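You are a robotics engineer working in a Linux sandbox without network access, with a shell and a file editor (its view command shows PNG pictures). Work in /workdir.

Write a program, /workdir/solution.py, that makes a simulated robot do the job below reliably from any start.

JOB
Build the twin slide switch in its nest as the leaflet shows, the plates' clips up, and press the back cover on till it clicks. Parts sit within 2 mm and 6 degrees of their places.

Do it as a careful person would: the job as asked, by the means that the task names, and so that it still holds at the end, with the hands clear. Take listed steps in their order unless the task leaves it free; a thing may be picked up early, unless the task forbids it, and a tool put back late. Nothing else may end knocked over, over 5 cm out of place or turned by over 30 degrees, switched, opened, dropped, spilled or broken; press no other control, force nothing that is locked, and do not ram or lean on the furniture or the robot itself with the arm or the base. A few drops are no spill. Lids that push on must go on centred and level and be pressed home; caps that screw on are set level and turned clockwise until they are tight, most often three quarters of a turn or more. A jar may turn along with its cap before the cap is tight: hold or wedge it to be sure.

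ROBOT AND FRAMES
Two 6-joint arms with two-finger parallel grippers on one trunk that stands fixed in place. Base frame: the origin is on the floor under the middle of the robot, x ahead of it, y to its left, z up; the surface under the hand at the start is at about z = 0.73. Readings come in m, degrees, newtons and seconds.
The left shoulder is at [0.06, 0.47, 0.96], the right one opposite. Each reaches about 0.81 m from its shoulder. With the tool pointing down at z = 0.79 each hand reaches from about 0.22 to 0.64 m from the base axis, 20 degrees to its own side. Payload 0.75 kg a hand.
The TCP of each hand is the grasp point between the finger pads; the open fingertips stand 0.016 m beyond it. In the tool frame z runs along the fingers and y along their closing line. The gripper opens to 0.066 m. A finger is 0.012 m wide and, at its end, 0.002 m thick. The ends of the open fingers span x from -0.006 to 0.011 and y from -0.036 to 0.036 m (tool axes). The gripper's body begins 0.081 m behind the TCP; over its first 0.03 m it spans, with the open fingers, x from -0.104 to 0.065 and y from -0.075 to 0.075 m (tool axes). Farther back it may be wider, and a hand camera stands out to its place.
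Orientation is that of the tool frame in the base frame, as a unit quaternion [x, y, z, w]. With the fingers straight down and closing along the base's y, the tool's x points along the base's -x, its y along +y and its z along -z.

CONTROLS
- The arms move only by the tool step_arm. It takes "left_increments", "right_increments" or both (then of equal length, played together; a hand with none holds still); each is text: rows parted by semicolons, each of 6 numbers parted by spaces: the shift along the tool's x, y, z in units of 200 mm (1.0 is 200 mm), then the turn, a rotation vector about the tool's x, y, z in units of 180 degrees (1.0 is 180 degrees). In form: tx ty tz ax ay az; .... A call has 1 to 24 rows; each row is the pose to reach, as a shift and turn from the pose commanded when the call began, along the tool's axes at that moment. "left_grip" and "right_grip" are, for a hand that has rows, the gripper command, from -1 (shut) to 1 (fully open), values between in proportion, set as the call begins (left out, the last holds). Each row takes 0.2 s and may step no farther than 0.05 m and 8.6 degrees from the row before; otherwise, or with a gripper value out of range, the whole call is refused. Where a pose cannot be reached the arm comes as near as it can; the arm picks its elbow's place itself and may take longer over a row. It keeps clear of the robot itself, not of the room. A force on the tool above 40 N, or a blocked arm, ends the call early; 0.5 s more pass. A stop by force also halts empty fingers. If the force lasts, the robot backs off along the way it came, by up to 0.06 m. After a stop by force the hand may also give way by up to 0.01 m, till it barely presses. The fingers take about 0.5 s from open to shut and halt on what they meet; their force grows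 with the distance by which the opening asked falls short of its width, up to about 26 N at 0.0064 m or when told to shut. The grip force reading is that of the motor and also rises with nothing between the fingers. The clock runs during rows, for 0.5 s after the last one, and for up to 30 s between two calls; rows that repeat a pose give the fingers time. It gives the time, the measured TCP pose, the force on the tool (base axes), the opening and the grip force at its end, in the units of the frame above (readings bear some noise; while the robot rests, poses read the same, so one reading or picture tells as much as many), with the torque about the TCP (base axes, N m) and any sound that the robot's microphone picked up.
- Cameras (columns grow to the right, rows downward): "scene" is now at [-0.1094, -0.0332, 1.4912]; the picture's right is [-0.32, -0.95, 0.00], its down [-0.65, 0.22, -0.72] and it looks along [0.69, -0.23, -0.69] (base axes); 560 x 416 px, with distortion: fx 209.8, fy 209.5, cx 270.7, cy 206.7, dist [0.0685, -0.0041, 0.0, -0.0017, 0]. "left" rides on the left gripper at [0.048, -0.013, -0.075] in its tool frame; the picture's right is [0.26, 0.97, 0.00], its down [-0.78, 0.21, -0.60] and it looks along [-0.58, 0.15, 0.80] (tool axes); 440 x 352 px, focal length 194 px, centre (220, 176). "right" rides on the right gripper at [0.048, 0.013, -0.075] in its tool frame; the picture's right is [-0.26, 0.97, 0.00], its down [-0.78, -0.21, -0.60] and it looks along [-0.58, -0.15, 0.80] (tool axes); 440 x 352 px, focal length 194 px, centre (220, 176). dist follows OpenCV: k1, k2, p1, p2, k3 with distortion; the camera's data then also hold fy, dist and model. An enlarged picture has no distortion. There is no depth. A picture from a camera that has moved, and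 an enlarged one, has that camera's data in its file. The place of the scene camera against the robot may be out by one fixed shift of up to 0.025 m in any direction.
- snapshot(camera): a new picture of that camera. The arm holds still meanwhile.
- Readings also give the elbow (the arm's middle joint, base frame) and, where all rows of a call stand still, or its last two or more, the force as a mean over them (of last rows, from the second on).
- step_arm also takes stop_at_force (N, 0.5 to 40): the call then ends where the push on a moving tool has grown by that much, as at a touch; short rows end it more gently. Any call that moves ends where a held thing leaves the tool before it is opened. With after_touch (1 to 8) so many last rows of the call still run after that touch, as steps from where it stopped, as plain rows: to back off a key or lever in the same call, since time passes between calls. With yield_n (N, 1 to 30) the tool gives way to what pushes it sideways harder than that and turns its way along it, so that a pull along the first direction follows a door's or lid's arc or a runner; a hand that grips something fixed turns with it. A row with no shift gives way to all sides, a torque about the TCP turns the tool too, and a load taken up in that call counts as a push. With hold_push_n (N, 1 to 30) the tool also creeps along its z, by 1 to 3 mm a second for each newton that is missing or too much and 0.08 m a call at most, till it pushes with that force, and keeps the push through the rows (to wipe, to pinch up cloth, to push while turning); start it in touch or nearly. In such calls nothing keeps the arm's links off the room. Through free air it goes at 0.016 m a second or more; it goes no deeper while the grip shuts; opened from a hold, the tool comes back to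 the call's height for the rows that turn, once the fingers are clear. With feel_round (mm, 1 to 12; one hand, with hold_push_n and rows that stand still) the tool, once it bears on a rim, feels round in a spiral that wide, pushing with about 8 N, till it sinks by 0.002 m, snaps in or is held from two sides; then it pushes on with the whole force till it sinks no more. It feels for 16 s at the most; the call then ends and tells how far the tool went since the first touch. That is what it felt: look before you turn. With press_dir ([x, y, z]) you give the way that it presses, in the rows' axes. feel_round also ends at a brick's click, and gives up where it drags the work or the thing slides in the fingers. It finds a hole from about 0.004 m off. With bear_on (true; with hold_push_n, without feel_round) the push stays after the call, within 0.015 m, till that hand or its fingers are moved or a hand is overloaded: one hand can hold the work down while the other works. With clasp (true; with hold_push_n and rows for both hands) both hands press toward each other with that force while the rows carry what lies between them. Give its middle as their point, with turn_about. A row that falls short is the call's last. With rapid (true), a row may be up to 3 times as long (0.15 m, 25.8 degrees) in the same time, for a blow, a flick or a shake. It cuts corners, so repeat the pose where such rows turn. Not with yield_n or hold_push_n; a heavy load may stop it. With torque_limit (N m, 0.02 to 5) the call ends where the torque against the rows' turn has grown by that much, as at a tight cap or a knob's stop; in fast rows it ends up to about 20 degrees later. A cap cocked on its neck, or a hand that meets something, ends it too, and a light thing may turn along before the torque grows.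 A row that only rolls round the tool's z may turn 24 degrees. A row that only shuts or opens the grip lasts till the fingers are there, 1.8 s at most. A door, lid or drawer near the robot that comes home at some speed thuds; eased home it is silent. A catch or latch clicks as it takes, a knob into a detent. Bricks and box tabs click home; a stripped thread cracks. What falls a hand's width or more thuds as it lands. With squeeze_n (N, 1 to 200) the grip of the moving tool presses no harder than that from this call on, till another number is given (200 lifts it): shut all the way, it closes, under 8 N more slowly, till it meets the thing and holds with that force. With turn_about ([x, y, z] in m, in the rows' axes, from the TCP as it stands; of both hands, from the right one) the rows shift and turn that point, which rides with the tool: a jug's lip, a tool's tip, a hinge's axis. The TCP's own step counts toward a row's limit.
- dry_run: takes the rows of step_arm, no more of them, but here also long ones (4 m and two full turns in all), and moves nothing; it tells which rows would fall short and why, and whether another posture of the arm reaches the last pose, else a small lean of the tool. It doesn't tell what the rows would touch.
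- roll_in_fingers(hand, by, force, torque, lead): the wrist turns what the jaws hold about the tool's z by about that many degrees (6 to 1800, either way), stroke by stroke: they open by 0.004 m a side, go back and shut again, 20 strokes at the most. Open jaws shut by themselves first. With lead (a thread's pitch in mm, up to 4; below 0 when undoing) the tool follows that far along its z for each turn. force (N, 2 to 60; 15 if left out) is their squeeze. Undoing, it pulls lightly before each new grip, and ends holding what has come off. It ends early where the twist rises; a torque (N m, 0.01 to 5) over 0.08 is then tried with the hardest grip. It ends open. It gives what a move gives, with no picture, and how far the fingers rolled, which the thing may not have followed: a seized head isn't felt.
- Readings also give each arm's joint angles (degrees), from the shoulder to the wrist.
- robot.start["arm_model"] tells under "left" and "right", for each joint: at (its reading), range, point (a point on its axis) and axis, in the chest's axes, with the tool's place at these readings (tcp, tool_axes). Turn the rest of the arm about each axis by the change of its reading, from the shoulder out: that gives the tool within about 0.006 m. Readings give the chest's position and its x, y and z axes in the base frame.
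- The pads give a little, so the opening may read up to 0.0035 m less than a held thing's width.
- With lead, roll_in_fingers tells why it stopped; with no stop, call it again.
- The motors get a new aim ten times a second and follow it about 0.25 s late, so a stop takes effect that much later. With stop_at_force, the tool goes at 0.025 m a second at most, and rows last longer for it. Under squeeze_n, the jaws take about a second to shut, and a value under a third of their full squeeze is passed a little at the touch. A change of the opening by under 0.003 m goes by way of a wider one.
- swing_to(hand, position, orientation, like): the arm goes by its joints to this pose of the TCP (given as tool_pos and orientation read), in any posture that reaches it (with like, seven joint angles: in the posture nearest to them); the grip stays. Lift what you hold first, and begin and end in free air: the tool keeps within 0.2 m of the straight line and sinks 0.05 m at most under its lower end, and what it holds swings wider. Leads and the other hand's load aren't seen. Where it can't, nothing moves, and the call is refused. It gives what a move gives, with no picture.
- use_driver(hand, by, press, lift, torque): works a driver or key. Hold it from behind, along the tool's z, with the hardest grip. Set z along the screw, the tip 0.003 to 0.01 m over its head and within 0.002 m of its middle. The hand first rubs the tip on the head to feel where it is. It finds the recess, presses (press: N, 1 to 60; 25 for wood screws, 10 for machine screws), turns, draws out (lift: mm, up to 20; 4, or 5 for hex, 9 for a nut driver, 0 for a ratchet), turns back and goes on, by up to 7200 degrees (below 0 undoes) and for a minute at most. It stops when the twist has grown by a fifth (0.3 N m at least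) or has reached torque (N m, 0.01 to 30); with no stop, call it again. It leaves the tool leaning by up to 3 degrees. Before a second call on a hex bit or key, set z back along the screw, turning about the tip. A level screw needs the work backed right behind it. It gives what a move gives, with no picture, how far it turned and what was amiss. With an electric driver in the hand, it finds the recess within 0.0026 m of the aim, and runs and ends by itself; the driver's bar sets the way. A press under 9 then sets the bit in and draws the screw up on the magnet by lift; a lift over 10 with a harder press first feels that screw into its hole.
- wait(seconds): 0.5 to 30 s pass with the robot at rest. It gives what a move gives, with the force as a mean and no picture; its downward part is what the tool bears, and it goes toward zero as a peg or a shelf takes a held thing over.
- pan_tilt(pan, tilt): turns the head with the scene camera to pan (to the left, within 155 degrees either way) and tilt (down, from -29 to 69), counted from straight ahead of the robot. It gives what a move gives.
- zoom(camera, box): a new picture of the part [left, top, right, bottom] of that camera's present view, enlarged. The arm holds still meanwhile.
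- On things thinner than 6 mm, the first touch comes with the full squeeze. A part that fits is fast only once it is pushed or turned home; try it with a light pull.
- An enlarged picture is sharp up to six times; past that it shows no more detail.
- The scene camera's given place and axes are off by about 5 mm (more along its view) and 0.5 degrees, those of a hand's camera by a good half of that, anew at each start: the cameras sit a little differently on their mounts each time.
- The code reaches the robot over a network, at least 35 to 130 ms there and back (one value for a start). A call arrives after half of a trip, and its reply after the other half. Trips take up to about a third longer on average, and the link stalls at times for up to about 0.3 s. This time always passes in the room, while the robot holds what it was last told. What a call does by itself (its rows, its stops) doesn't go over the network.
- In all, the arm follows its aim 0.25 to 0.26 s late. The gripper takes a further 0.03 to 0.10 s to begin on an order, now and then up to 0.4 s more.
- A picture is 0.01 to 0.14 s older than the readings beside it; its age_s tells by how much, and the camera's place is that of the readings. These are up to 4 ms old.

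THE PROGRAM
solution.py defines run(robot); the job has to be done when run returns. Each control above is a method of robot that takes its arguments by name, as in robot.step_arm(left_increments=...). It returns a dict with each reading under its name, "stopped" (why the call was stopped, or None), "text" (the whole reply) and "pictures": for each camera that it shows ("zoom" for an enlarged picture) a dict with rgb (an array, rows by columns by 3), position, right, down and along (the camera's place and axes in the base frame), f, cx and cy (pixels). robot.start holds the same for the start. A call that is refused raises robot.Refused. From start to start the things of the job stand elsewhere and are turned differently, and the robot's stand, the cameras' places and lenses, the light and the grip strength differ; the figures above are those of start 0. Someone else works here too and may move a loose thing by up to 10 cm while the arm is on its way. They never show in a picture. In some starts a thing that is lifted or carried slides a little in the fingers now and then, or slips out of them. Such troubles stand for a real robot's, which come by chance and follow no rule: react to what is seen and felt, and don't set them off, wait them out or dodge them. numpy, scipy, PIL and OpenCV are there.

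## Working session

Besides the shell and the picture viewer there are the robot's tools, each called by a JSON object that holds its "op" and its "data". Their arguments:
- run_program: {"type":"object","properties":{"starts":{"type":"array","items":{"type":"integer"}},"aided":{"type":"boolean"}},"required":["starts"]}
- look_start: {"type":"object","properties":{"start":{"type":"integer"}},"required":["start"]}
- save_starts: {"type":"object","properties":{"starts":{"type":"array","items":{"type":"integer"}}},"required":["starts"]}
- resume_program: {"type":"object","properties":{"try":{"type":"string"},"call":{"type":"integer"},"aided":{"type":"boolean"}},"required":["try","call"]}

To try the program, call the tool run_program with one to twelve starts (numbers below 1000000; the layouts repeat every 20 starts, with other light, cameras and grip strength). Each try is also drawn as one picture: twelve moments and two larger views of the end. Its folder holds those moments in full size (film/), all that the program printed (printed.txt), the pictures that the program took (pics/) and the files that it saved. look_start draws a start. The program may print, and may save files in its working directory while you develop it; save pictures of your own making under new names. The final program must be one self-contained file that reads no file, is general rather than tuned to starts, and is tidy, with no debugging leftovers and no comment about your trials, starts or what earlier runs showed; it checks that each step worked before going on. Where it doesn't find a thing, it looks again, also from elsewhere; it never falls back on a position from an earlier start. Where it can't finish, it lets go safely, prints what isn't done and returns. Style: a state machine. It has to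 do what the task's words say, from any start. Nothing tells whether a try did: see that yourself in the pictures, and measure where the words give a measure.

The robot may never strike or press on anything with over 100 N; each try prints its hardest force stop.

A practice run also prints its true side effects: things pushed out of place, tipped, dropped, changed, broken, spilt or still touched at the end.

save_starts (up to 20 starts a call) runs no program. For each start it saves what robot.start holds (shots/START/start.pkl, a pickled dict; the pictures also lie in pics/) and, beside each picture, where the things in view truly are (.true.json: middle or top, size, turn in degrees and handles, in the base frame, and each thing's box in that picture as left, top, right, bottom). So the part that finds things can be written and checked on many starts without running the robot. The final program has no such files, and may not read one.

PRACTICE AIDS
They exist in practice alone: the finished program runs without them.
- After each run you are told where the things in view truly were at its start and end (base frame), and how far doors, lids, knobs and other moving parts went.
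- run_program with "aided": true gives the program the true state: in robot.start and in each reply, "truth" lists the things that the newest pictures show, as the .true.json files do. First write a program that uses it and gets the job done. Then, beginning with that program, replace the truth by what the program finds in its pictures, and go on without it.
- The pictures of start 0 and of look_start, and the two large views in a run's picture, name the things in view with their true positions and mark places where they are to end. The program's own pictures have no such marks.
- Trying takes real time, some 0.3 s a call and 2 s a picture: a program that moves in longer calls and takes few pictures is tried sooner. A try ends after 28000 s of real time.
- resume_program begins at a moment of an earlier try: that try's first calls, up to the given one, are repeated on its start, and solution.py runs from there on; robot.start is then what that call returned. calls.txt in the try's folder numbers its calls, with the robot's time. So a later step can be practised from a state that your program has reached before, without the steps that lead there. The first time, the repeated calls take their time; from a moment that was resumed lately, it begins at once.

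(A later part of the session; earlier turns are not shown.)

```bash
cd /workdir && cat src/p5*
```

```text
# ---------------------------------------------------------------- kinds of things and their grasps

# Where to grip, in a part's frame (mm): the closing line, the width there, the point that the fingers
# aim at, how low and how far past that point their tips may go, the range of leans (degrees, counted
# toward the camera's side), a cost, and whether the part can be seated when it is held like this.
Hold = namedtuple('Hold', 'closing width aim floor depth leans cost final', defaults=(0, False))


class Kind:
    """A kind of thing: its looks, the ways it can lie (tilts in degrees) and a table of grasps."""

    def __init__(self, name, shape, colour, tilts=((0, 0),), holds=()):
        self.name, self.shape, self.colour = name, shape, colour
        self.rests = [self.grounded(turn(np.r_[tilt, 0] * DEG) @ shift(-shape.centre), 0) for tilt in tilts]
        self.askew = [self.grounded(turn(16 * DEG * axis) @ self.rests[0], 0) for axis in (X, -X, Y, -Y)]
        grasps = []
        for hold in holds:
            for lean, flip in product(np.arange(hold.leans[0], hold.leans[1] + 1, 5) * DEG, (1, -1)):
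                along = np.cross(flip * hold.closing, Z) * np.sin(lean) - Z * np.cos(lean)
                room = (hold.aim[2] - hold.floor) * MM - Fingers.HALF_WIDTH * abs(np.sin(lean))
                depth = min(room / np.cos(lean) if abs(lean) < 60 * DEG else np.inf, hold.depth * MM)
                pose = shift(np.array(hold.aim) * MM + depth * along)
                pose[:3, :3] = np.array([np.cross(flip * hold.closing, along), flip * hold.closing, along]).T
                grasps.append((pose @ shift(-Fingers.TIP), hold.width * MM, hold.cost, hold.final))
        if grasps:
            self.grasps, self.widths, self.costs, self.finals = map(np.array, zip(*grasps))

    def bottom(self, pose):
        return apply(pose, self.shape.corners)[..., 2].min()

    def grounded(self, pose, height):
        """The pose, raised or lowered till the lowest corner has this height."""
        return above(pose, height - self.bottom(pose))

    def lying(self, spot, rests=None, step=15):
        """Poses at a spot, for each way of lying and each heading."""
        return [shift(spot) @ turn(heading * DEG * Z) @ rest for rest in (self.rests if rests is None else rests)
                for heading in range(0, 180 if rest[2, 2] > 0.99 and self.shape is not PLATE else 360, step)]

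    def levelled(self, pose):
        """The pose, turned into the nearest way of lying if there is one within a few degrees."""
        ups = [(rest @ flip)[2, :3] for rest in self.rests for flip in (np.eye(4), HALF_TURN)]
        up = pose[:3, :3] @ max(ups, key=lambda u: u @ pose[2, :3])
        return turn(np.cross(up, Z), apply(pose, self.shape.centre)) @ pose if up[2] > np.cos(9 * DEG) else pose


class Thing:
    """A thing on the map. Its slack says how far off its pose may be (mm, degrees).
    Its mishaps are the poses of the tool in which it was missed or lost."""

    def __init__(self, kind, pose):
        self.kind, self.pose, self.mishaps = kind, pose, []
        self.slack = np.array([6, 6, 0.7, 0.4, 0.4, 3])

    @property
    def centre(self):
        return apply(self.pose, self.kind.shape.centre)

    @property
    def body(self):
        return self.kind.shape, self.pose


FRAME_HOLDS = (Hold(X, 54, (0, 0, 14), 7, 7, (-45, 45), final=True),
               *(Hold(Y, 58.6, (x, 0, 14), 7, 7, (-45, 45), 3) for x in (-19.5, 19.5)))
SLIDER_HOLDS = (Hold(Y, 16.8, (0, 0, 22), 15.5, 6, (-80, 80), final=True),
                Hold(Y, 16.8, (0, 0, 25), 17.5, 6, (-30, 30), 2, final=True),
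                Hold(X, 42, (0, 0, 19), 13, 3, (-140, 140), 1))
PLATE_HOLDS = (Hold(Y, 16.9, (0, 0, 10.5), 0.3, 12, (-20, 35), final=True),
               Hold(Y, 16.9, (0, 0, 11.5), 0.3, 12, (-35, -25), 1, final=True),
               Hold(X, 37.2, (0, 0, 2.4), 0.3, 2.1, (-55, 55), 1))
TERMINAL_HOLDS = (Hold(Y, 16.8, (0, 0, 5), 1, 4, (-45, 45), final=True),
                  Hold(X, 46.8, (0, 0, 4.2), 1, 3, (-100, 100), 1))
COVER_HOLDS = (Hold(X, 58.6, (0, 0, 17), 11, 6, (5, 45), final=True),
               Hold(X, 58.6, (0, 0, 17), 11, 6, (-45, 0)), Hold(Y, 63.4, (0, 0, 17), 11, 6, (-45, 45), 12))
TRAVEL = 3.1 * MM  # of a slider, to either side
POCKET_PLAY = np.array([1, 0.75, 0]) * MM  # of the frame in the nest, to either side
SLIDER_TILTS = ((0, 0), (0, 40), (75, 0), (90, 0), (180, 0))
THE_NEST = Kind('nest', NEST, 'pale')
THE_RACK = Kind('rack', RACK, 'brown')
THE_HOLDER = Kind('holder', HOLDER, 'brown')
THE_FRAME = Kind('frame', FRAME, 'dark', holds=FRAME_HOLDS)
RED_SLIDER = Kind('red slider', SLIDER, 'red', SLIDER_TILTS, SLIDER_HOLDS)
GREEN_SLIDER = Kind('green slider', SLIDER, 'green', SLIDER_TILTS, SLIDER_HOLDS)
A_PLATE = Kind('switch plate', PLATE, 'pale', ((0, 0), (40, 0), (-40, 0)), PLATE_HOLDS)
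A_TERMINAL = Kind('terminal block', TERMINAL, 'brown', ((0, 0), (90, 0)), TERMINAL_HOLDS)
THE_COVER = Kind('back cover', COVER, 'pale', holds=COVER_HOLDS)

# The leaflet's steps, in mm: each part's seat across the nest and over its foot; the heights at which the part
# enters and is let go; how much higher than that it need not be lowered further, and is still sure to be in;
# how far it may lie off its seat along the channels; how far a fault must move its edges to be believed; and how
# often it may be rubbed round on a rim. The nest's y points away from the robot, and a plate's x toward its clip.
Step = namedtuple('Step', 'kind across height entry release stop margin play notice rubs', defaults=(5,))
STEPS = (Step(THE_FRAME, 0, 15.8, 18.8, 15.8, 0.7, 1.8, 2, 0.65),
         Step(RED_SLIDER, 18, 5.6, 22.4, 15.5, -3, 1.8, 4, 1.2),
         Step(GREEN_SLIDER, -18, 5.6, 22.4, 15.5, -3, 1.8, 4, 1.2),
         Step(A_PLATE, 18, 27.6, 36.4, 27.6, 0.7, 4.5, 0.8, 0.15),
         Step(A_PLATE, -18, 27.6, 36.4, 27.6, 0.7, 4.5, 0.8, 0.15),
         Step(A_TERMINAL, 18, 33, 36.4, 33, 1.3, 1.8, 2, 0.65, 2),
         Step(A_TERMINAL, -18, 33, 36.4, 33, 1.3, 1.8, 2, 0.65, 2),
         Step(THE_COVER, 0, 21.4, 36.4, 22, 0.1, 4.5, np.inf, 0.65))


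# ---------------------------------------------------------------- the map of the bench

class Bench:
    """What the cameras have found on the bench, and how high things stand everywhere."""
    CORNER, CELLS = np.array([0.12, -0.66]), (720, 1320)
    GRID = CORNER + np.dstack(np.mgrid[:CELLS[0]:2, :CELLS[1]:2]) * MM
    PATCHES = list(product((0.33, 0.55), (-0.36, -0.12, 0.12, 0.36), [BENCH]))
    FIXTURES = [THE_NEST, THE_RACK, THE_HOLDER]

    def __init__(self, robot):
        self.robot = robot
        self.fixtures, self.seated, self.loose = [], [], []
        self.letdowns = []  # kinds and places that were mapped but proved of no use
        self.standard = 0.56  # the quality that a sighting must have to get onto the map
        self.camera, self.close_ups = None, {}
        self.clutter = np.zeros(self.CELLS, np.float32)
        self.mat = np.ones(self.GRID.shape[:2], bool)

    @property
    def things(self):
        return self.fixtures + self.seated + self.loose

    def bodies(self, without=None):
        return [thing.body for thing in self.things if thing is not without]

    def lacks(self, kind, wanted):
        return sum(thing.kind is kind for thing in self.fixtures + self.loose) < (self.FIXTURES + wanted).count(kind)

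    def complete(self, wanted):
        return not any(self.lacks(kind, wanted) for kind in self.FIXTURES + wanted)

    def close_up(self, spot):
        """The scene camera's enlarged picture of the patch of bench that the spot lies in."""
        patch = min(self.PATCHES, key=lambda middle: norm(middle - spot))
        if patch not in self.close_ups:
            self.close_ups[patch] = zoom(self.robot, 'scene', self.camera, cube(patch, 30 * MM))
        return self.close_ups[patch]

    def from_above(self, picture, image, height):
        return sample(image, picture.pixels(np.dstack([self.GRID, np.full(self.GRID.shape[:2], BENCH + height)])))

    def blobs(self, kind, picture, fingers):
        """Spots where a picture shows the kind's colour, the likeliest first."""
        known = [thing.body for thing in self.things if thing not in self.fixtures or thing.kind.colour == kind.colour]
        unknown = np.pad(~picture.silhouette(known + fingers, 1)[1:-1, 1:-1], 1)
        colour = self.from_above(picture, picture.colour(kind.colour) * unknown, kind.shape.centre[2] + 4 * MM)
        familiar = np.maximum(picture.colour('mat'), picture.silhouette(self.bodies() + fingers, 1))
        ground = self.from_above(picture, familiar, 0)
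        size = kind.shape.radius / (5 * MM)
        score = cv2.GaussianBlur(colour, (0, 0), size) - cv2.GaussianBlur(colour, (0, 0), size * 2)
        score *= ramp(cv2.GaussianBlur(ground, (0, 0), size * 3), 0.3, 0.3)
        score *= np.all(np.abs(self.GRID - (0.45, 0)) < (0.26, 0.54), 2)
        peaks = (score == cv2.dilate(score, np.ones((int(size) * 4 + 1,) * 2, np.uint8))) & (score > 0.04)
        return self.GRID[peaks][np.argsort(-score[peaks])]

    def find(self, kind, overview, fingers):
        """Looks closely at the likeliest spots for one more thing of a kind. A hand's picture is close enough."""
        best, least = [], self.standard
        rivals = self.loose + [thing for thing in self.seated if thing.kind is kind]
        for x, y in self.blobs(kind, overview, fingers)[:8]:
            spot = np.array([x, y, self.ground(x, y)])
            picture = overview if fingers else self.close_up(spot)
            found = search(picture, kind.shape, kind.colour, kind.lying(spot), 12 * MM + kind.shape.radius / 4,
                           (20, 20, 12, 2, 2, 10), self.bodies() + fingers)
            thing = Thing(kind, kind.levelled(found.pose))
            rises = self.levels(spot) - kind.bottom(thing.pose)
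            poses = [picture.slide(thing.pose, thing.centre, rise) for rise in rises]
            odds = np.abs(rises) / 3 if fingers else -rises / 100
            thing.pose = poses[np.argmin(odds + [self.misfit(kind.shape, pose) for pose in poses])]
            letdowns = sum(other is kind and norm(thing.centre - place) < 20 * MM for other, place in self.letdowns)
            score = found.quality * min(1, found.seen / 0.6) - 0.2 * letdowns
            dbg('    candidate', kind.name, np.round(thing.centre / MM), 'q %.2f seen %.2f' % found[1:3]) if fingers else None  #DBG
            if score > least and all(norm(thing.centre - other.centre) > 12 * MM for other in rivals):
                best, least = [thing], score
            if least > 0.78:
                break
        return best

    def stock(self, wanted, picture, fingers):
        """Adds what the picture shows of the fixtures and wanted parts that are not on the map."""
        for kind in self.FIXTURES:
            if self.lacks(kind, wanted) and (self.fixtures or kind is THE_NEST):
                self.fixtures += [Thing(kind, facing_away(thing.pose)) for thing in self.find(kind, picture, fingers)]
        for kind in sorted(wanted, key=lambda kind: -kind.shape.radius):
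            if self.lacks(kind, wanted):
                self.loose += self.find(kind, picture, fingers)

    def review(self, wanted, picture, fingers):
        """Maps what a hand's picture shows. That counts for more than what was seen before."""
        former, self.loose = self.loose, []
        self.stock(wanted, picture, [fingers])
        fresh = list(self.loose)
        for thing in sorted(former, key=lambda thing: picture.shows(picture.pixels(thing.centre))):
            if self.lacks(thing.kind, wanted) and all(norm(thing.centre - other.centre) > 15 * MM for other in fresh):
                self.loose.append(thing)
        dbg('  review', *['%s%s' % (t.kind.name[:3], np.round(t.centre / MM).astype(int)) for t in fresh], '| dropped', *['%s%s' % (t.kind.name[:3], np.round(t.centre / MM).astype(int)) for t in former if t not in self.loose])  #DBG

    def survey(self, wanted):
        """Maps the fixtures, the wanted parts and whatever else is in the way, by the scene camera.
        Things on the fixtures are hard to see from afar and stay on the map."""
        self.robot.pan_tilt(pan=0, tilt=50)
        self.camera, self.close_ups = Picture(self.robot.snapshot(camera='scene')['pictures']['scene']).pose, {}
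        overview = zoom(self.robot, 'scene', self.camera, [(x, y, BENCH) for x in (0.35, 0.7) for y in (-0.5, 0.5)])
        self.loose = [thing for thing in self.loose if self.support(thing.centre)]
        self.stock(wanted, overview, [])
        free = cv2.medianBlur(np.maximum(overview.colour('mat'), overview.silhouette(self.bodies(), 3)), 5)
        self.mat = self.from_above(overview, free, 0) > 0.4
        solid, clutter = np.maximum.accumulate(self.mat), np.zeros(self.mat.shape, np.float32)
        for height in np.array([2, 8, 16, 26, 40, 60, 90, 130, 200]) * MM:
            solid = solid & (self.from_above(overview, free, height) < 0.4)
            clutter[solid] = height
        self.clutter = cv2.resize(clutter, self.CELLS[::-1], interpolation=cv2.INTER_NEAREST)

    @property
    def nest(self):
        return self.fixtures[0]

    @property
    def strays(self):
        """The loose things that lie in the nest."""
        return [thing for thing in self.loose if self.support(thing.centre) is self.nest]

    def support(self, point, margin=0.0):
        """The fixture under a point, if any."""
        for thing in self.fixtures:
            if np.all(np.abs(apply(inverse(thing.pose), point))[:2] < thing.kind.shape.high.max(0)[:2] + margin):
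                return thing

    def move(self, thing, pose):
        """Corrects a thing's pose, along with those of the things on it."""
        riders = [other for other in self.seated + self.loose if self.support(other.centre) is thing]
        correction = pose @ inverse(thing.pose)
        for other in [thing] + riders:
            other.pose = correction @ other.pose

    def ground(self, x, y):
        """The height of the bench or of a fixture's top at a spot."""
        thing = self.support((x, y, BENCH))
        if thing is None:
            return BENCH
        shape, local = thing.kind.shape, apply(inverse(thing.pose), (x, y, BENCH))
        under = np.all((shape.low - 2 * MM < local)[:, :2] & (local < shape.high + 2 * MM)[:, :2], 1)
        return BENCH + shape.high[under, 2].max(initial=0)

    def levels(self, point):
        """The heights at which a thing may lie around a point."""
        fixture = self.support(point, 8 * MM)
        tops = [fixture.kind.shape.high[:, 2]] if fixture else []
        if fixture and fixture is self.nest:
            tops += [np.round(apply(thing.pose, thing.kind.shape.high)[:, 2] - BENCH, 3) for thing in self.seated]
        levels = np.unique(np.concatenate([[0], *tops]))
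        return BENCH + levels[np.diff(levels, prepend=-1) > 2 * MM]

    def misfit(self, shape, pose):
        """By how much more than a trifle a loose thing would float or cut into what it lies on."""
        points = apply(pose, shape.point)
        gaps = [points[:, 2] - BENCH]
        for thing in self.fixtures + self.seated:
            other, there = thing.body
            if norm(thing.centre - pose[:3, 3]) < 0.1:
                gaps.append(other.distance(apply(inverse(there), points)))
                gaps.append(shape.distance(apply(inverse(pose) @ there, other.point)))
        gap = np.concatenate(gaps).min()
        return max(gap - 2 * MM, -2 * (gap + MM), 0)

    def relief(self, without=None):
        """The heights of the known things over the bench, on a grid of millimetres."""
        heights = np.zeros(self.CELLS, np.float32)
        boxes = [corners for shape, pose in self.bodies(without) for corners in apply(pose, shape.corners)]
        for corners in sorted(boxes, key=lambda c: c[:, 2].max()):
            cells = np.round((corners[:, :2] - self.CORNER)[:, ::-1] / MM * 8).astype(np.int32)
            cv2.fillConvexPoly(heights, cv2.convexHull(cells), float(corners[:, 2].max() - BENCH), shift=3)
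        return heights

    def free_spots(self, without):
        """Bare spots on the mat within reach of both arms, of the left and of the right."""
        bare = self.mat & (self.relief(without)[::2, ::2] == 0)
        room = np.minimum(cv2.distanceTransform(bare.astype(np.uint8), cv2.DIST_L2, 5) * 2 * MM, 70 * MM)
        return [np.r_[self.GRID.reshape(-1, 2)[np.argmax(room - 0.2 * norm(self.GRID - wish))], BENCH]
                for wish in ((0.33, 0), (0.38, 0.2), (0.38, -0.2))]


# ---------------------------------------------------------------- planning

def hand_points():
    """Points on the shut hand in the tool frame: x, y, z, the finger's side, and the room they need."""
    rows = [(x, side * y, 16 - back, side, 0.05 * back) for side in (-1, 1) for back in (0, 4, 8, 13, 20, 30, 45, 65)
            for x in (-1.8 - 0.367 * back, 3, 8 + 0.198 * back) for y in (0.1 * back, 1.5 + 0.45 * back)]
    rows += [(x, y, -81, 0, 6) for x in (-25, 25) for y in (-75, -50, 50, 75)]
    rows += [(x, y, -81, 0, 6) for x in (-104, -80, -55, 45, 65) for y in (-28, 0, 28)]
    rows += [(x, y, z, 0, 6) for z in (-125, -200) for x, y in ((-104, 0), (65, 0), (0, -75), (0, 75))]
    return np.array(rows) * [MM, MM, MM, 1, MM]


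def pointing(offset):
    """Poses of the tool, with all headings, leans and rolls, that bring a point of its frame to the origin."""
    return np.array([turn(heading * DEG * Z) @ turn((180 + lean) * DEG * Y) @ turn(roll * DEG * Z) @ shift(-offset)
                     for heading in range(0, 360, 20) for lean in range(5, 50, 5) for roll in range(0, 360, 30)])


def widened(heights, size):
    return cv2.dilate(heights, cv2.getStructuringElement(cv2.MORPH_ELLIPSE, (size, size)))


class Space:
    """The room that a hand has among the things on the bench and before the robot's own deck."""
    HAND = hand_points()
    DECK_EDGE, DECK_HEIGHT = 0.21, 0.13

    def __init__(self, bench, without=None):
        relief = bench.relief(without)
        relief[:int((self.DECK_EDGE - bench.CORNER[0]) / MM)] = self.DECK_HEIGHT
        self.close, self.near, self.clutter = widened(relief, 3), widened(relief, 9), bench.clutter
        self.far = widened(np.maximum(relief, bench.clutter), 21)

    def depths(self, points, poses, maps):
        """How deep the points of the tool lie under each map, at each pose (mm)."""
        world = points @ np.swapaxes(poses[:, :3, :3], 1, 2) + poses[:, None, :3, 3]
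        u, v = np.clip(np.round((world[..., :2] - Bench.CORNER) / MM).astype(int), 0, np.array(Bench.CELLS) - 1).T
        return [(BENCH + heights[u, v].T - world[..., 2]) / MM for heights in maps]

    def cost(self, arm, poses, gaps):
        """What it costs the arm to come down onto each pose with the fingers that far apart."""
        cost = arm.strain(poses)
        able = np.isfinite(cost)
        points = self.HAND[:, :3] + np.broadcast_to(gaps, cost.shape)[able][:, None, None] / 2 * self.HAND[:, 3:4] * Y
        close, near, clutter = (np.maximum((depth + self.HAND[:, 4] / MM).max(1), 0)
                                for depth in self.depths(points, poses[able], (self.close, self.near, self.clutter)))
        crowding = 0.15 * np.minimum(near, 8) + 0.2 * np.minimum(clutter, 40)
        cost[able] += np.where(close < 4, 3 * close, np.inf) + crowding
        return cost

    def path(self, arm, target):
        """A way to a pose through free air: by the joints, lifted and drawn in as far as is needed."""
        start, goal = arm.q, arm.joints(target)[0]
        count = 3 + int(np.max(np.abs(goal - start) / DEG / (2.8, 3, 5, 6, 6, 6.5)))
        shares = np.minimum((np.arange(count) + 0.5) / (count - 1), 1)
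        direct = np.array([arm.true(start + share * (goal - start)) for share in shares])
        inward = (arm.shoulder - direct[:, :3, 3]) * [1, 1, 0]
        hump = np.minimum(2 * np.sin(np.pi * shares), 1)[:, None]
        points = np.r_[self.HAND[:, :3] + arm.gap / 2 * self.HAND[:, 3:4] * Y, cube(15 * MM * Z, 25 * MM)]
        options = []
        for lift, pull in product((0, 20, 45, 80), (10, 50, 100)):
            path = direct.copy()
            path[:, :3, 3] += hump * (lift * Z + pull * inward / norm(inward)[:, None]) * MM
            crowding = np.maximum(self.depths(points, path, [self.far])[0].max(1) + 15, 0).sum()
            options.append((crowding + 30 * np.isinf(arm.strain(path)).sum() + 0.1 * (lift + pull), path))
        return list(min(options, key=lambda option: option[0])[1])


Pick = namedtuple('Pick', 'cost arm pose grasp width opening final twist')
COST = attrgetter('cost')


class Route:
    """The cheapest ways to get a part to its seat, if need be by laying it down and gripping it anew."""
    REGRASP = 4.0
    # How far a grasp may be slanted, or twisted so that the jaws swivel the part (degrees), and at what cost.
    SKEWS = ((0, 0, 0), (-7, 0, 6), (7, 0, 6), (0, -15, 25), (0, 15, 25), (0, -30, 35), (0, 30, 35))

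    def __init__(self, bench, arms, part, seats):
        self.arms, self.part, self.kind, self.seats = arms, part, part.kind, np.reshape(seats, (-1, 4, 4))
        self.space = Space(bench, part)
        kind, spots = part.kind, bench.free_spots(part)
        poses = sum((kind.lying(spot, kind.rests[:1], 30) for spot in spots), kind.lying(spots[0], kind.rests[1:], 30))
        self.stops = np.array([pose @ flip for pose in poses for flip in (np.eye(4), HALF_TURN)])
        upright = self.stops[:, 2, 2] > 0.99
        self.toll = np.where(upright, self.REGRASP, 2 * self.REGRASP)
        tools = self.stops[:, None] @ kind.grasps
        at_stop = np.array([self.space.cost(arm, tools, kind.widths + 10 * MM) for arm in arms])
        at_seat = np.array([self.seat_costs(arm, kind.grasps, kind.widths, kind.finals).min(0, initial=np.inf)
                            for arm in arms])
        self.from_stop = np.where(upright, 100.0 if len(seats) else 0.0, 200.0)
        for _ in range(3):
            self.onward = np.minimum(at_seat, (at_stop + (self.toll + self.from_stop)[:, None]).min(1))
            self.from_stop = np.minimum(self.from_stop, (at_stop + kind.costs + self.onward[:, None]).min((0, 2)))

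    def seat_costs(self, arm, grasps, widths, allowed):
        return np.where(allowed, 1.5 * self.space.cost(arm, self.seats[:, None] @ grasps, widths + 4 * MM), np.inf)

    def best_pick(self, pose, present=None, liking=0, doubt=0):
        """The best grasp of the part where it lies, with some liking for the present arm and its pose."""
        kind, picks = self.kind, []
        level = np.abs((pose @ kind.grasps)[:, 2, 1]) < 0.26
        for (arm, onward), (slant, twist, toll) in product(zip(self.arms, self.onward), self.SKEWS):
            swivel = turn(twist * DEG * Z, apply(pose, kind.shape.centre))
            skew = turn(slant * DEG * X, Fingers.TIP) @ shift(-0.06 * abs(slant) * MM * Z)
            poses = swivel @ pose @ kind.grasps @ skew
            change = np.minimum([angle(T, arm.pose) / (20 * DEG) for T in poses], 1.5) if arm is present else 2
            allowed = level & (kind.widths < (20 * MM if twist else Arm.OPEN))
            shunned = sum(12 * ramp(np.abs(poses[:, :3, 1] @ bad[:3, 1]) * (poses[:, :3, 2] @ bad[:3, 2]), 0.95, 0.1)
                          for bad in self.part.mishaps[1:])
            extra = np.where(allowed, kind.costs + onward + toll + liking * change + doubt + shunned, np.inf)
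            shut = self.space.cost(arm, poses, kind.widths + 4 * MM)
            for room in (12, 6):
                openings = np.minimum(kind.widths + (room + abs(twist) / 2) * MM, Arm.OPEN)
                costs = np.maximum(self.space.cost(arm, poses, openings), shut) + extra + 0.15 * (12 - room)
                k = costs.argmin()
                picks.append(Pick(costs[k], arm, poses[k], kind.grasps[k], kind.widths[k], openings[k],
                                  kind.finals[k], twist))
        return min(picks, key=COST)

    def destination(self, arm, grasp, width, may_seat):
        """Where a part that is held like this should go, if need be back to where it lay:
        its pose there, and whether that is its seat."""
        at_seat = self.seat_costs(arm, grasp[None], width, may_seat)[:, 0]
        at_stop = self.space.cost(arm, self.stops @ grasp, width + 10 * MM) + self.toll + self.from_stop
        best = np.r_[at_seat, at_stop, 1000].argmin()
        return np.r_[self.seats, self.stops, [self.part.pose]][best], best < len(at_seat)
```

```bash
cd /workdir && sed -n 1,300p src/p6*
```

```text
# ---------------------------------------------------------------- the job

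class Job:
    """The state machine. Each state is a method that returns the next state, or None at the end."""
    HOVER = 55 * MM
    PATIENCE = 60
    GOOD = 0.45
    # Where the tries at a seat aim, relative to its middle (mm).
    AIMS = ((0, 0), (0, 0), (0, 0.9), (0, -0.9), (1, 0), (-1, 0))

    def __init__(self, robot):
        self.robot, self.bench = robot, Bench(robot)
        self.arms = [Arm(robot, side) for side in ('left', 'right')]
        self.steps, self.effort, self.looks, self.tries, self.faults = list(STEPS), 0, 0, 0, 0
        self.arm = self.part = self.route = self.pick = self.grasp = self.goal = None
        self.oriented, self.on_lip, self.slider_offset = False, False, 0.0
        self.touch = self.aside = None

    def run(self, state):
        while state:
            self.effort += 1
            if self.effort > self.PATIENCE + 10 * (self.grasp is not None):
                state = self.give_up
            enter(self, state)  #DBG
            try:
                state = state()
            except (Trouble, self.robot.Refused, np.linalg.LinAlgError) as trouble:
                print(trouble)
                dbg('TROUBLE', trouble)  #DBG
                state = None if state in (self.give_up, self.finish) else self.recover

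    # states: getting to know the bench

    def prepare(self):
        for arm in self.arms:
            arm.relax()
            if not arm.calibrate():
                self.park(arm)
                arm.calibrate()
        return self.survey

    def survey(self):
        """Maps the bench with the arms out of the way."""
        self.use(None)
        self.bench.survey(self.wanted)
        dbg('  found', *['%s%s' % (t.kind.name[:3], np.round(t.centre / MM).astype(int)) for t in self.bench.things])  #DBG
        return self.orient if self.bench.fixtures and not self.oriented else self.scout

    def orient(self):
        """Lets each hand look at two fixtures, so that its arm learns its biases, and at what lies on them."""
        self.oriented = True
        bench, space, views = self.bench, Space(self.bench), pointing(np.array([-15, 0, 85]) * MM)
        for arm in self.arms:
            costs = np.array([space.cost(arm, shift(thing.centre) @ views, Arm.OPEN) for thing in bench.fixtures])
            costs[1:] += 3
            for k in [k for k in np.argsort(costs.min(1))[:2] if np.isfinite(costs[k].min())]:
                self.use(arm)
                arm.glide(space.path(arm, shift(bench.fixtures[k].centre) @ views[costs[k].argmin()]))
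                picture = arm.look(self.surroundings(bench.fixtures[k]))
                if self.sight(picture, bench.fixtures[k]):
                    bench.review(self.wanted, picture, arm.fingers())
        return self.scout

    def scout(self):
        """Searches the bench with the hands' cameras, patch by patch, while something is missing from the map.
        If what is needed next doesn't turn up, everything is looked at again with less strict eyes."""
        bench, views = self.bench, pointing(np.array([-60, 0, 130]) * MM)
        middle = bench.nest.centre if bench.fixtures else (0.5, 0, BENCH)
        for patch in sorted(bench.PATCHES, key=lambda patch: norm(np.subtract(patch, middle))):
            if bench.complete(self.wanted):
                break
            space, poses = Space(bench), shift(patch) @ views
            costs = np.array([space.cost(arm, poses, Arm.OPEN) + (arm is not self.arm) for arm in self.arms])
            side, k = np.unravel_index(costs.argmin(), costs.shape)
            if np.isfinite(costs[side, k]):
                arm = self.use(self.arms[side])
                arm.glide(space.path(arm, poses[k]), **arm.grip(Arm.OPEN))
                self.look_around(patch)
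        if bench.fixtures and any(thing.kind is self.steps[0].kind for thing in bench.loose):
            return self.choose if self.oriented else self.orient
        print(f'the {self.steps[0].kind.name if bench.fixtures else "nest"} is nowhere to be seen')
        bench.standard -= 0.1
        return self.survey if bench.standard > 0.3 else self.give_up

    # states: taking a part

    def choose(self):
        """Decides on the next part: one that lies astray in the nest, else the one that the leaflet asks for."""
        bench, step = self.bench, self.steps[0]
        parts = bench.strays or [thing for thing in bench.loose if thing.kind is step.kind]
        if not parts:
            return self.survey
        self.slider_offset = self.along(bench.seated[-2].pose) if step.kind is A_PLATE else 0.0
        seats = self.seats(step.release)
        routes = [Route(bench, self.arms, part, seats if part.kind is step.kind else []) for part in parts]
        picks = [min(route.best_pick(part.pose), route.best_pick(above(part.pose, 20 * MM), doubt=50), key=COST)
                 for route, part in zip(routes, parts)]
        self.pick, self.route, self.part = min(zip(picks, routes, parts), key=lambda option: option[0].cost)
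        dbg('  part', self.part.kind.name, 'pick', show_pick(self.pick))  #DBG
        if np.isinf(self.pick.cost):
            self.forget_part()
            raise Trouble(f'no hand can get at the {self.part.kind.name}')
        self.looks = 0
        return self.approach

    def approach(self):
        """Takes a hand over the part and finds the part with that hand's camera."""
        arm = self.use(self.pick.arm)
        arm.glide(Space(self.bench).path(arm, above(self.pick.pose, self.HOVER)), **arm.grip(Arm.OPEN))
        if not self.locate():
            self.forget_part()
            arm.rise(40 * MM)
            self.look_around(self.part.centre)
            return self.choose if self.bench.complete(self.wanted) else self.survey
        self.looks += 1
        self.pick = self.route.best_pick(self.part.pose, arm, self.looks ** 2)
        dbg('  pick', show_pick(self.pick))  #DBG
        if np.isinf(self.pick.cost):
            return self.choose
        return self.grip if self.pick.arm is arm and angle(self.pick.pose, arm.pose) < 25 * DEG else self.approach

    def grip(self):
        """Comes close, measures the part once more and shuts the fingers on it."""
        arm, part, pick, kind = self.arm, self.part, self.pick, self.part.kind
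        planned, spread = inverse(part.pose) @ pick.pose, (3, 3, 0.8, 0.6, 0.6, 3)
        arm.line(above(pick.pose, 20 * MM), **arm.grip(pick.opening))
        picture = arm.look(cube(part.centre, 0.7 * kind.shape.radius + 6 * MM))
        found = search(picture, kind.shape, kind.colour, [part.pose], 6 * MM, spread, self.around(part))
        found = measure(picture, kind.shape, kind.colour, [found.pose], spread, self.around(part))
        dbg('  low look q %.2f' % found.quality, difference(found.pose, part.pose) / UNITS)  #DBG
        if found.quality < self.GOOD:
            arm.rise(self.HOVER - 20 * MM)
            return self.approach
        part.pose = found.pose
        # In a channel, the fingers keep clear of the frame's ribs by staying nearer to its middle.
        target = shift(self.base[:3, 0] * -0.5 * self.along(part.pose) * self.in_channel) @ part.pose @ planned
        arm.lower_to(target)
        arm.relax()
        if arm.pose[2, 3] > target[2, 3] + (2.8 + 0.3 * len(part.mishaps)) * MM:
            dbg('  HIGH', difference(arm.pose, target) / UNITS)  #DBG
            part.mishaps.append(arm.pose)
            arm.rise(self.HOVER)
            return self.approach
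        # The jaws will centre the part and turn it square to them; most of any other miss stays.
        nominal, pinch = inverse(pick.grasp), shift(apply(pick.grasp, Fingers.TIP))
        part.pose = turn(pick.twist * DEG * Z, part.centre) @ part.pose
        miss = difference(inverse(arm.pose) @ part.pose @ pinch, nominal @ pinch) * (1, 0, 1, 0.7, 1, 0.2)
        self.grasp = inverse(shift(miss[:3]) @ turn(miss[3:], Fingers.TIP) @ nominal)
        arm.jaws(0)
        dbg('  gap', arm.gap / MM, 'of', pick.width / MM)  #DBG
        if not self.holds():
            raise Trouble(f'the fingers missed the {kind.name}')
        return self.lift

    def lift(self):
        arm, part = self.arm, self.part
        self.bench.loose.remove(part)
        self.tries = 0
        if self.in_channel:
            return self.centre if self.on_lip else self.engage
        arm.rise(self.HOVER)
        self.measure_grasp(arm.look(apply(self.held, part.kind.shape.corners * 1.3)), 1.0)
        return self.carry

    def carry(self):
        """Takes the part to over its seat, or to a free spot if it can't be seated as it is held."""
        arm, bench = self.arm, self.bench
        may_seat = self.pick.final and self.tries < len(self.AIMS) and self.effort < self.PATIENCE
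        self.goal, to_seat = self.route.destination(arm, self.grasp, self.pick.width, may_seat)
        top = max(apply(thing.pose, thing.kind.shape.corners)[..., 2].max() for thing in [bench.nest] + bench.seated)
        height = top + 22 * MM - self.goal[2, 3] if to_seat else 30 * MM
        arm.glide(Space(bench).path(arm, above(self.goal @ self.grasp, height)))
        return self.align if to_seat else self.set_down

    def set_down(self):
        """Stands the part on the bench, to be taken again in another way."""
        arm, part = self.arm, self.part
        self.measure_grasp(arm.look(apply(self.held, part.kind.shape.corners * 1.3)), 0.7)
        arm.lower_to(above(self.goal @ self.grasp, 3 * MM))
        ground = part.kind.bottom(self.goal)
        arm.touch_down(part.kind.bottom(self.held) - ground)
        dbg('  FELT bench at %.1f' % ((part.kind.bottom(self.held) - ground) / MM))  #DBG
        part.pose = part.kind.grounded(part.kind.levelled(self.held), ground)
        arm.relax()
        self.let_go(12 * MM)
        self.bench.loose.append(part)
        return self.choose

    # states: seating a part

    def align(self):
        """Brings the part to just over its seat, with the nest and the part in one picture."""
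        arm, step = self.arm, self.steps[0]
        self.tries += 1
        self.sight_nest()
        if not self.route.destination(arm, self.grasp, self.pick.width, True)[1]:
            return self.carry
        arm.line(self.seat(step.entry + 22) @ self.grasp)
        arm.lower_to(self.seat(step.entry + 4) @ self.grasp, learn=0.6)
        self.sight_nest()
        return self.insert

    def insert(self):
        """Lowers the part, feels for the way in if it lands on a rim, and lets go only if it has gone deep enough."""
        arm, step = self.arm, self.steps[0]
        for each in self.arms:
            each.heard_click = False
        aside = shift(np.r_[self.AIMS[(self.tries - 1) % len(self.AIMS)], 0] * MM)
        arm.lower_to(self.seat(step.entry - 0.5) @ aside @ self.grasp)
        self.sink()
        for radius in (1.4, 2, 2.5, 3, 3.4)[:step.rubs]:
            level = self.standing
            if not self.margin - 0.5 < level < step.entry - step.release + 3:
                break
            arm.circle(self.seat(step.release + level) @ aside @ self.grasp, radius * MM)
            dbg('  FELT round', difference(inverse(self.seat(step.release)) @ self.held, np.eye(4)) / UNITS)  #DBG
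            if self.standing < level - 1.2:
                self.sink()
        if self.standing > self.margin:
            arm.rise((step.entry - step.release - self.standing + 22) * MM)
            return self.align if self.tries < len(self.AIMS) else self.carry
        return self.engage if step.kind is A_PLATE else self.release

    def engage(self):
        """Sweeps a plate widely along its channel, so that it drops between the lips of its slider and takes
        that along. As this may shift the frame, the frame is measured anew."""
        step, self.slider_offset, lead = self.steps[0], 0.0, 0.0
        for attempt in range(3):
            seat = self.seat(step.release + min(self.standing, 1))
            self.arm.sweep(seat @ self.grasp, seat[:3, 0], lead, 7.5 * MM, 1.5 + attempt)
            dbg('  CENTRE wide %.1f at %.1f' % (self.along(self.held) / MM, self.standing))  #DBG
            if abs(self.along(self.held)) < 1.3 * MM and self.standing < 2:
                break
            lead -= 0.6 * self.along(self.held)
        self.sight_nest()
        return self.align if self.standing > self.margin else self.centre

    def centre(self):
        """Brings a plate to where its slider should be, in gentle strokes."""
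        arm, seat = self.arm, self.seat(self.steps[0].release + self.standing)
        arm.nudge(seat @ self.grasp, seat[:3, 0], lambda: self.along(self.held) - self.slider_offset, 3.2 * MM, 0.6)
        return self.release

    def release(self):
        self.part.pose = self.seat(self.steps[0].height)
        if self.part.kind is not A_PLATE:
            self.arm.relax()
        self.let_go(5 * MM)
        return self.inspect

    def inspect(self):
        """Checks by a picture that the part sits in its place. If not, it counts as loose again."""
        step, part, kind = self.steps[0], self.part, self.part.kind
        picture = self.sight_nest()
        poses = [self.seat(step.height) @ shift(along * MM * X) for along in (0, -2.2, 2.2)]
        spread = (2, 2, 0.5, 0.5, 0.5, 3)
        found = measure(picture, kind.shape, kind.colour, poses, spread, self.around(part), step.notice)
        dbg('  SEATED', kind.name, 'q %.2f' % found.quality, difference(inverse(self.seat(step.height)) @ found.pose, np.eye(4)) / UNITS)  #DBG
        part.pose = found.pose
        if kind is A_PLATE and found.quality >= 0.4:
            self.note_slider(picture)
        right = found.quality >= 0.4 and not self.on_lip and self.sits(found.pose, step.play + 0.2 * self.faults)
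        # A cover can only have come down that far around the frame; its click will be the proof.
        if not right and kind is not THE_COVER:
            print(f'the {kind.name} does not sit right yet')
            self.faults += 1
            self.bench.loose.append(part)
            return self.choose
        if kind is THE_FRAME:
            part.pose = facing_away(part.pose)
        self.bench.seated.append(part)
        self.steps.pop(0)
        self.effort = self.tries = self.faults = 0
        return self.choose if self.steps else self.reach

    # states: closing the switch

    def reach(self):
        """Takes the better placed hand over the middle of the cover."""
        space, cover = Space(self.bench), self.bench.seated[-1]
        poses = shift(apply(cover.pose, 25.5 * MM * Z)) @ pointing(Fingers.TIP)
        costs = np.array([space.cost(arm, above(poses, 10 * MM), 0) + 3 * (1 + poses[:, 2, 2])
                          + np.maximum(arm.joints(poses)[0][:, 1] / DEG - 56, 0)
                          + ([angle(pose, arm.pose) for pose in poses] if arm is self.arm else 3) for arm in self.arms])
        side, k = np.unravel_index(costs.argmin(), costs.shape)
        self.touch = inverse(cover.pose) @ poses[k]
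        self.use(self.arms[side]).glide(space.path(self.arm, above(poses[k], 40 * MM)))
        return self.check_cover

    def check_cover(self):
        """Measures how far the switch lies from the middle of its pocket. It must be there and have clicked."""
        picture, cover, nest = self.sight_nest(), self.bench.seated[-1], self.bench.nest
        middle = above(nest.pose, (STEPS[-1].height - 0.5) * MM)
        found = fit(picture, COVER, 'pale', middle, (1, 1, 1, 0.05, 0.05, 0.8), self.around(cover), 1.5)
        aside = np.clip(apply(inverse(nest.pose), found.pose[:3, 3]), -POCKET_PLAY, POCKET_PLAY) * (found.quality > 0.4)
        dbg('  COVER q %.2f' % found.quality, (found.pose - middle)[:3, 3] / MM)  #DBG
        self.aside = nest.pose[:3, :3] @ aside
        if self.clicked and self.tries > (0 if norm(self.aside) < 0.6 * MM else 2):
```

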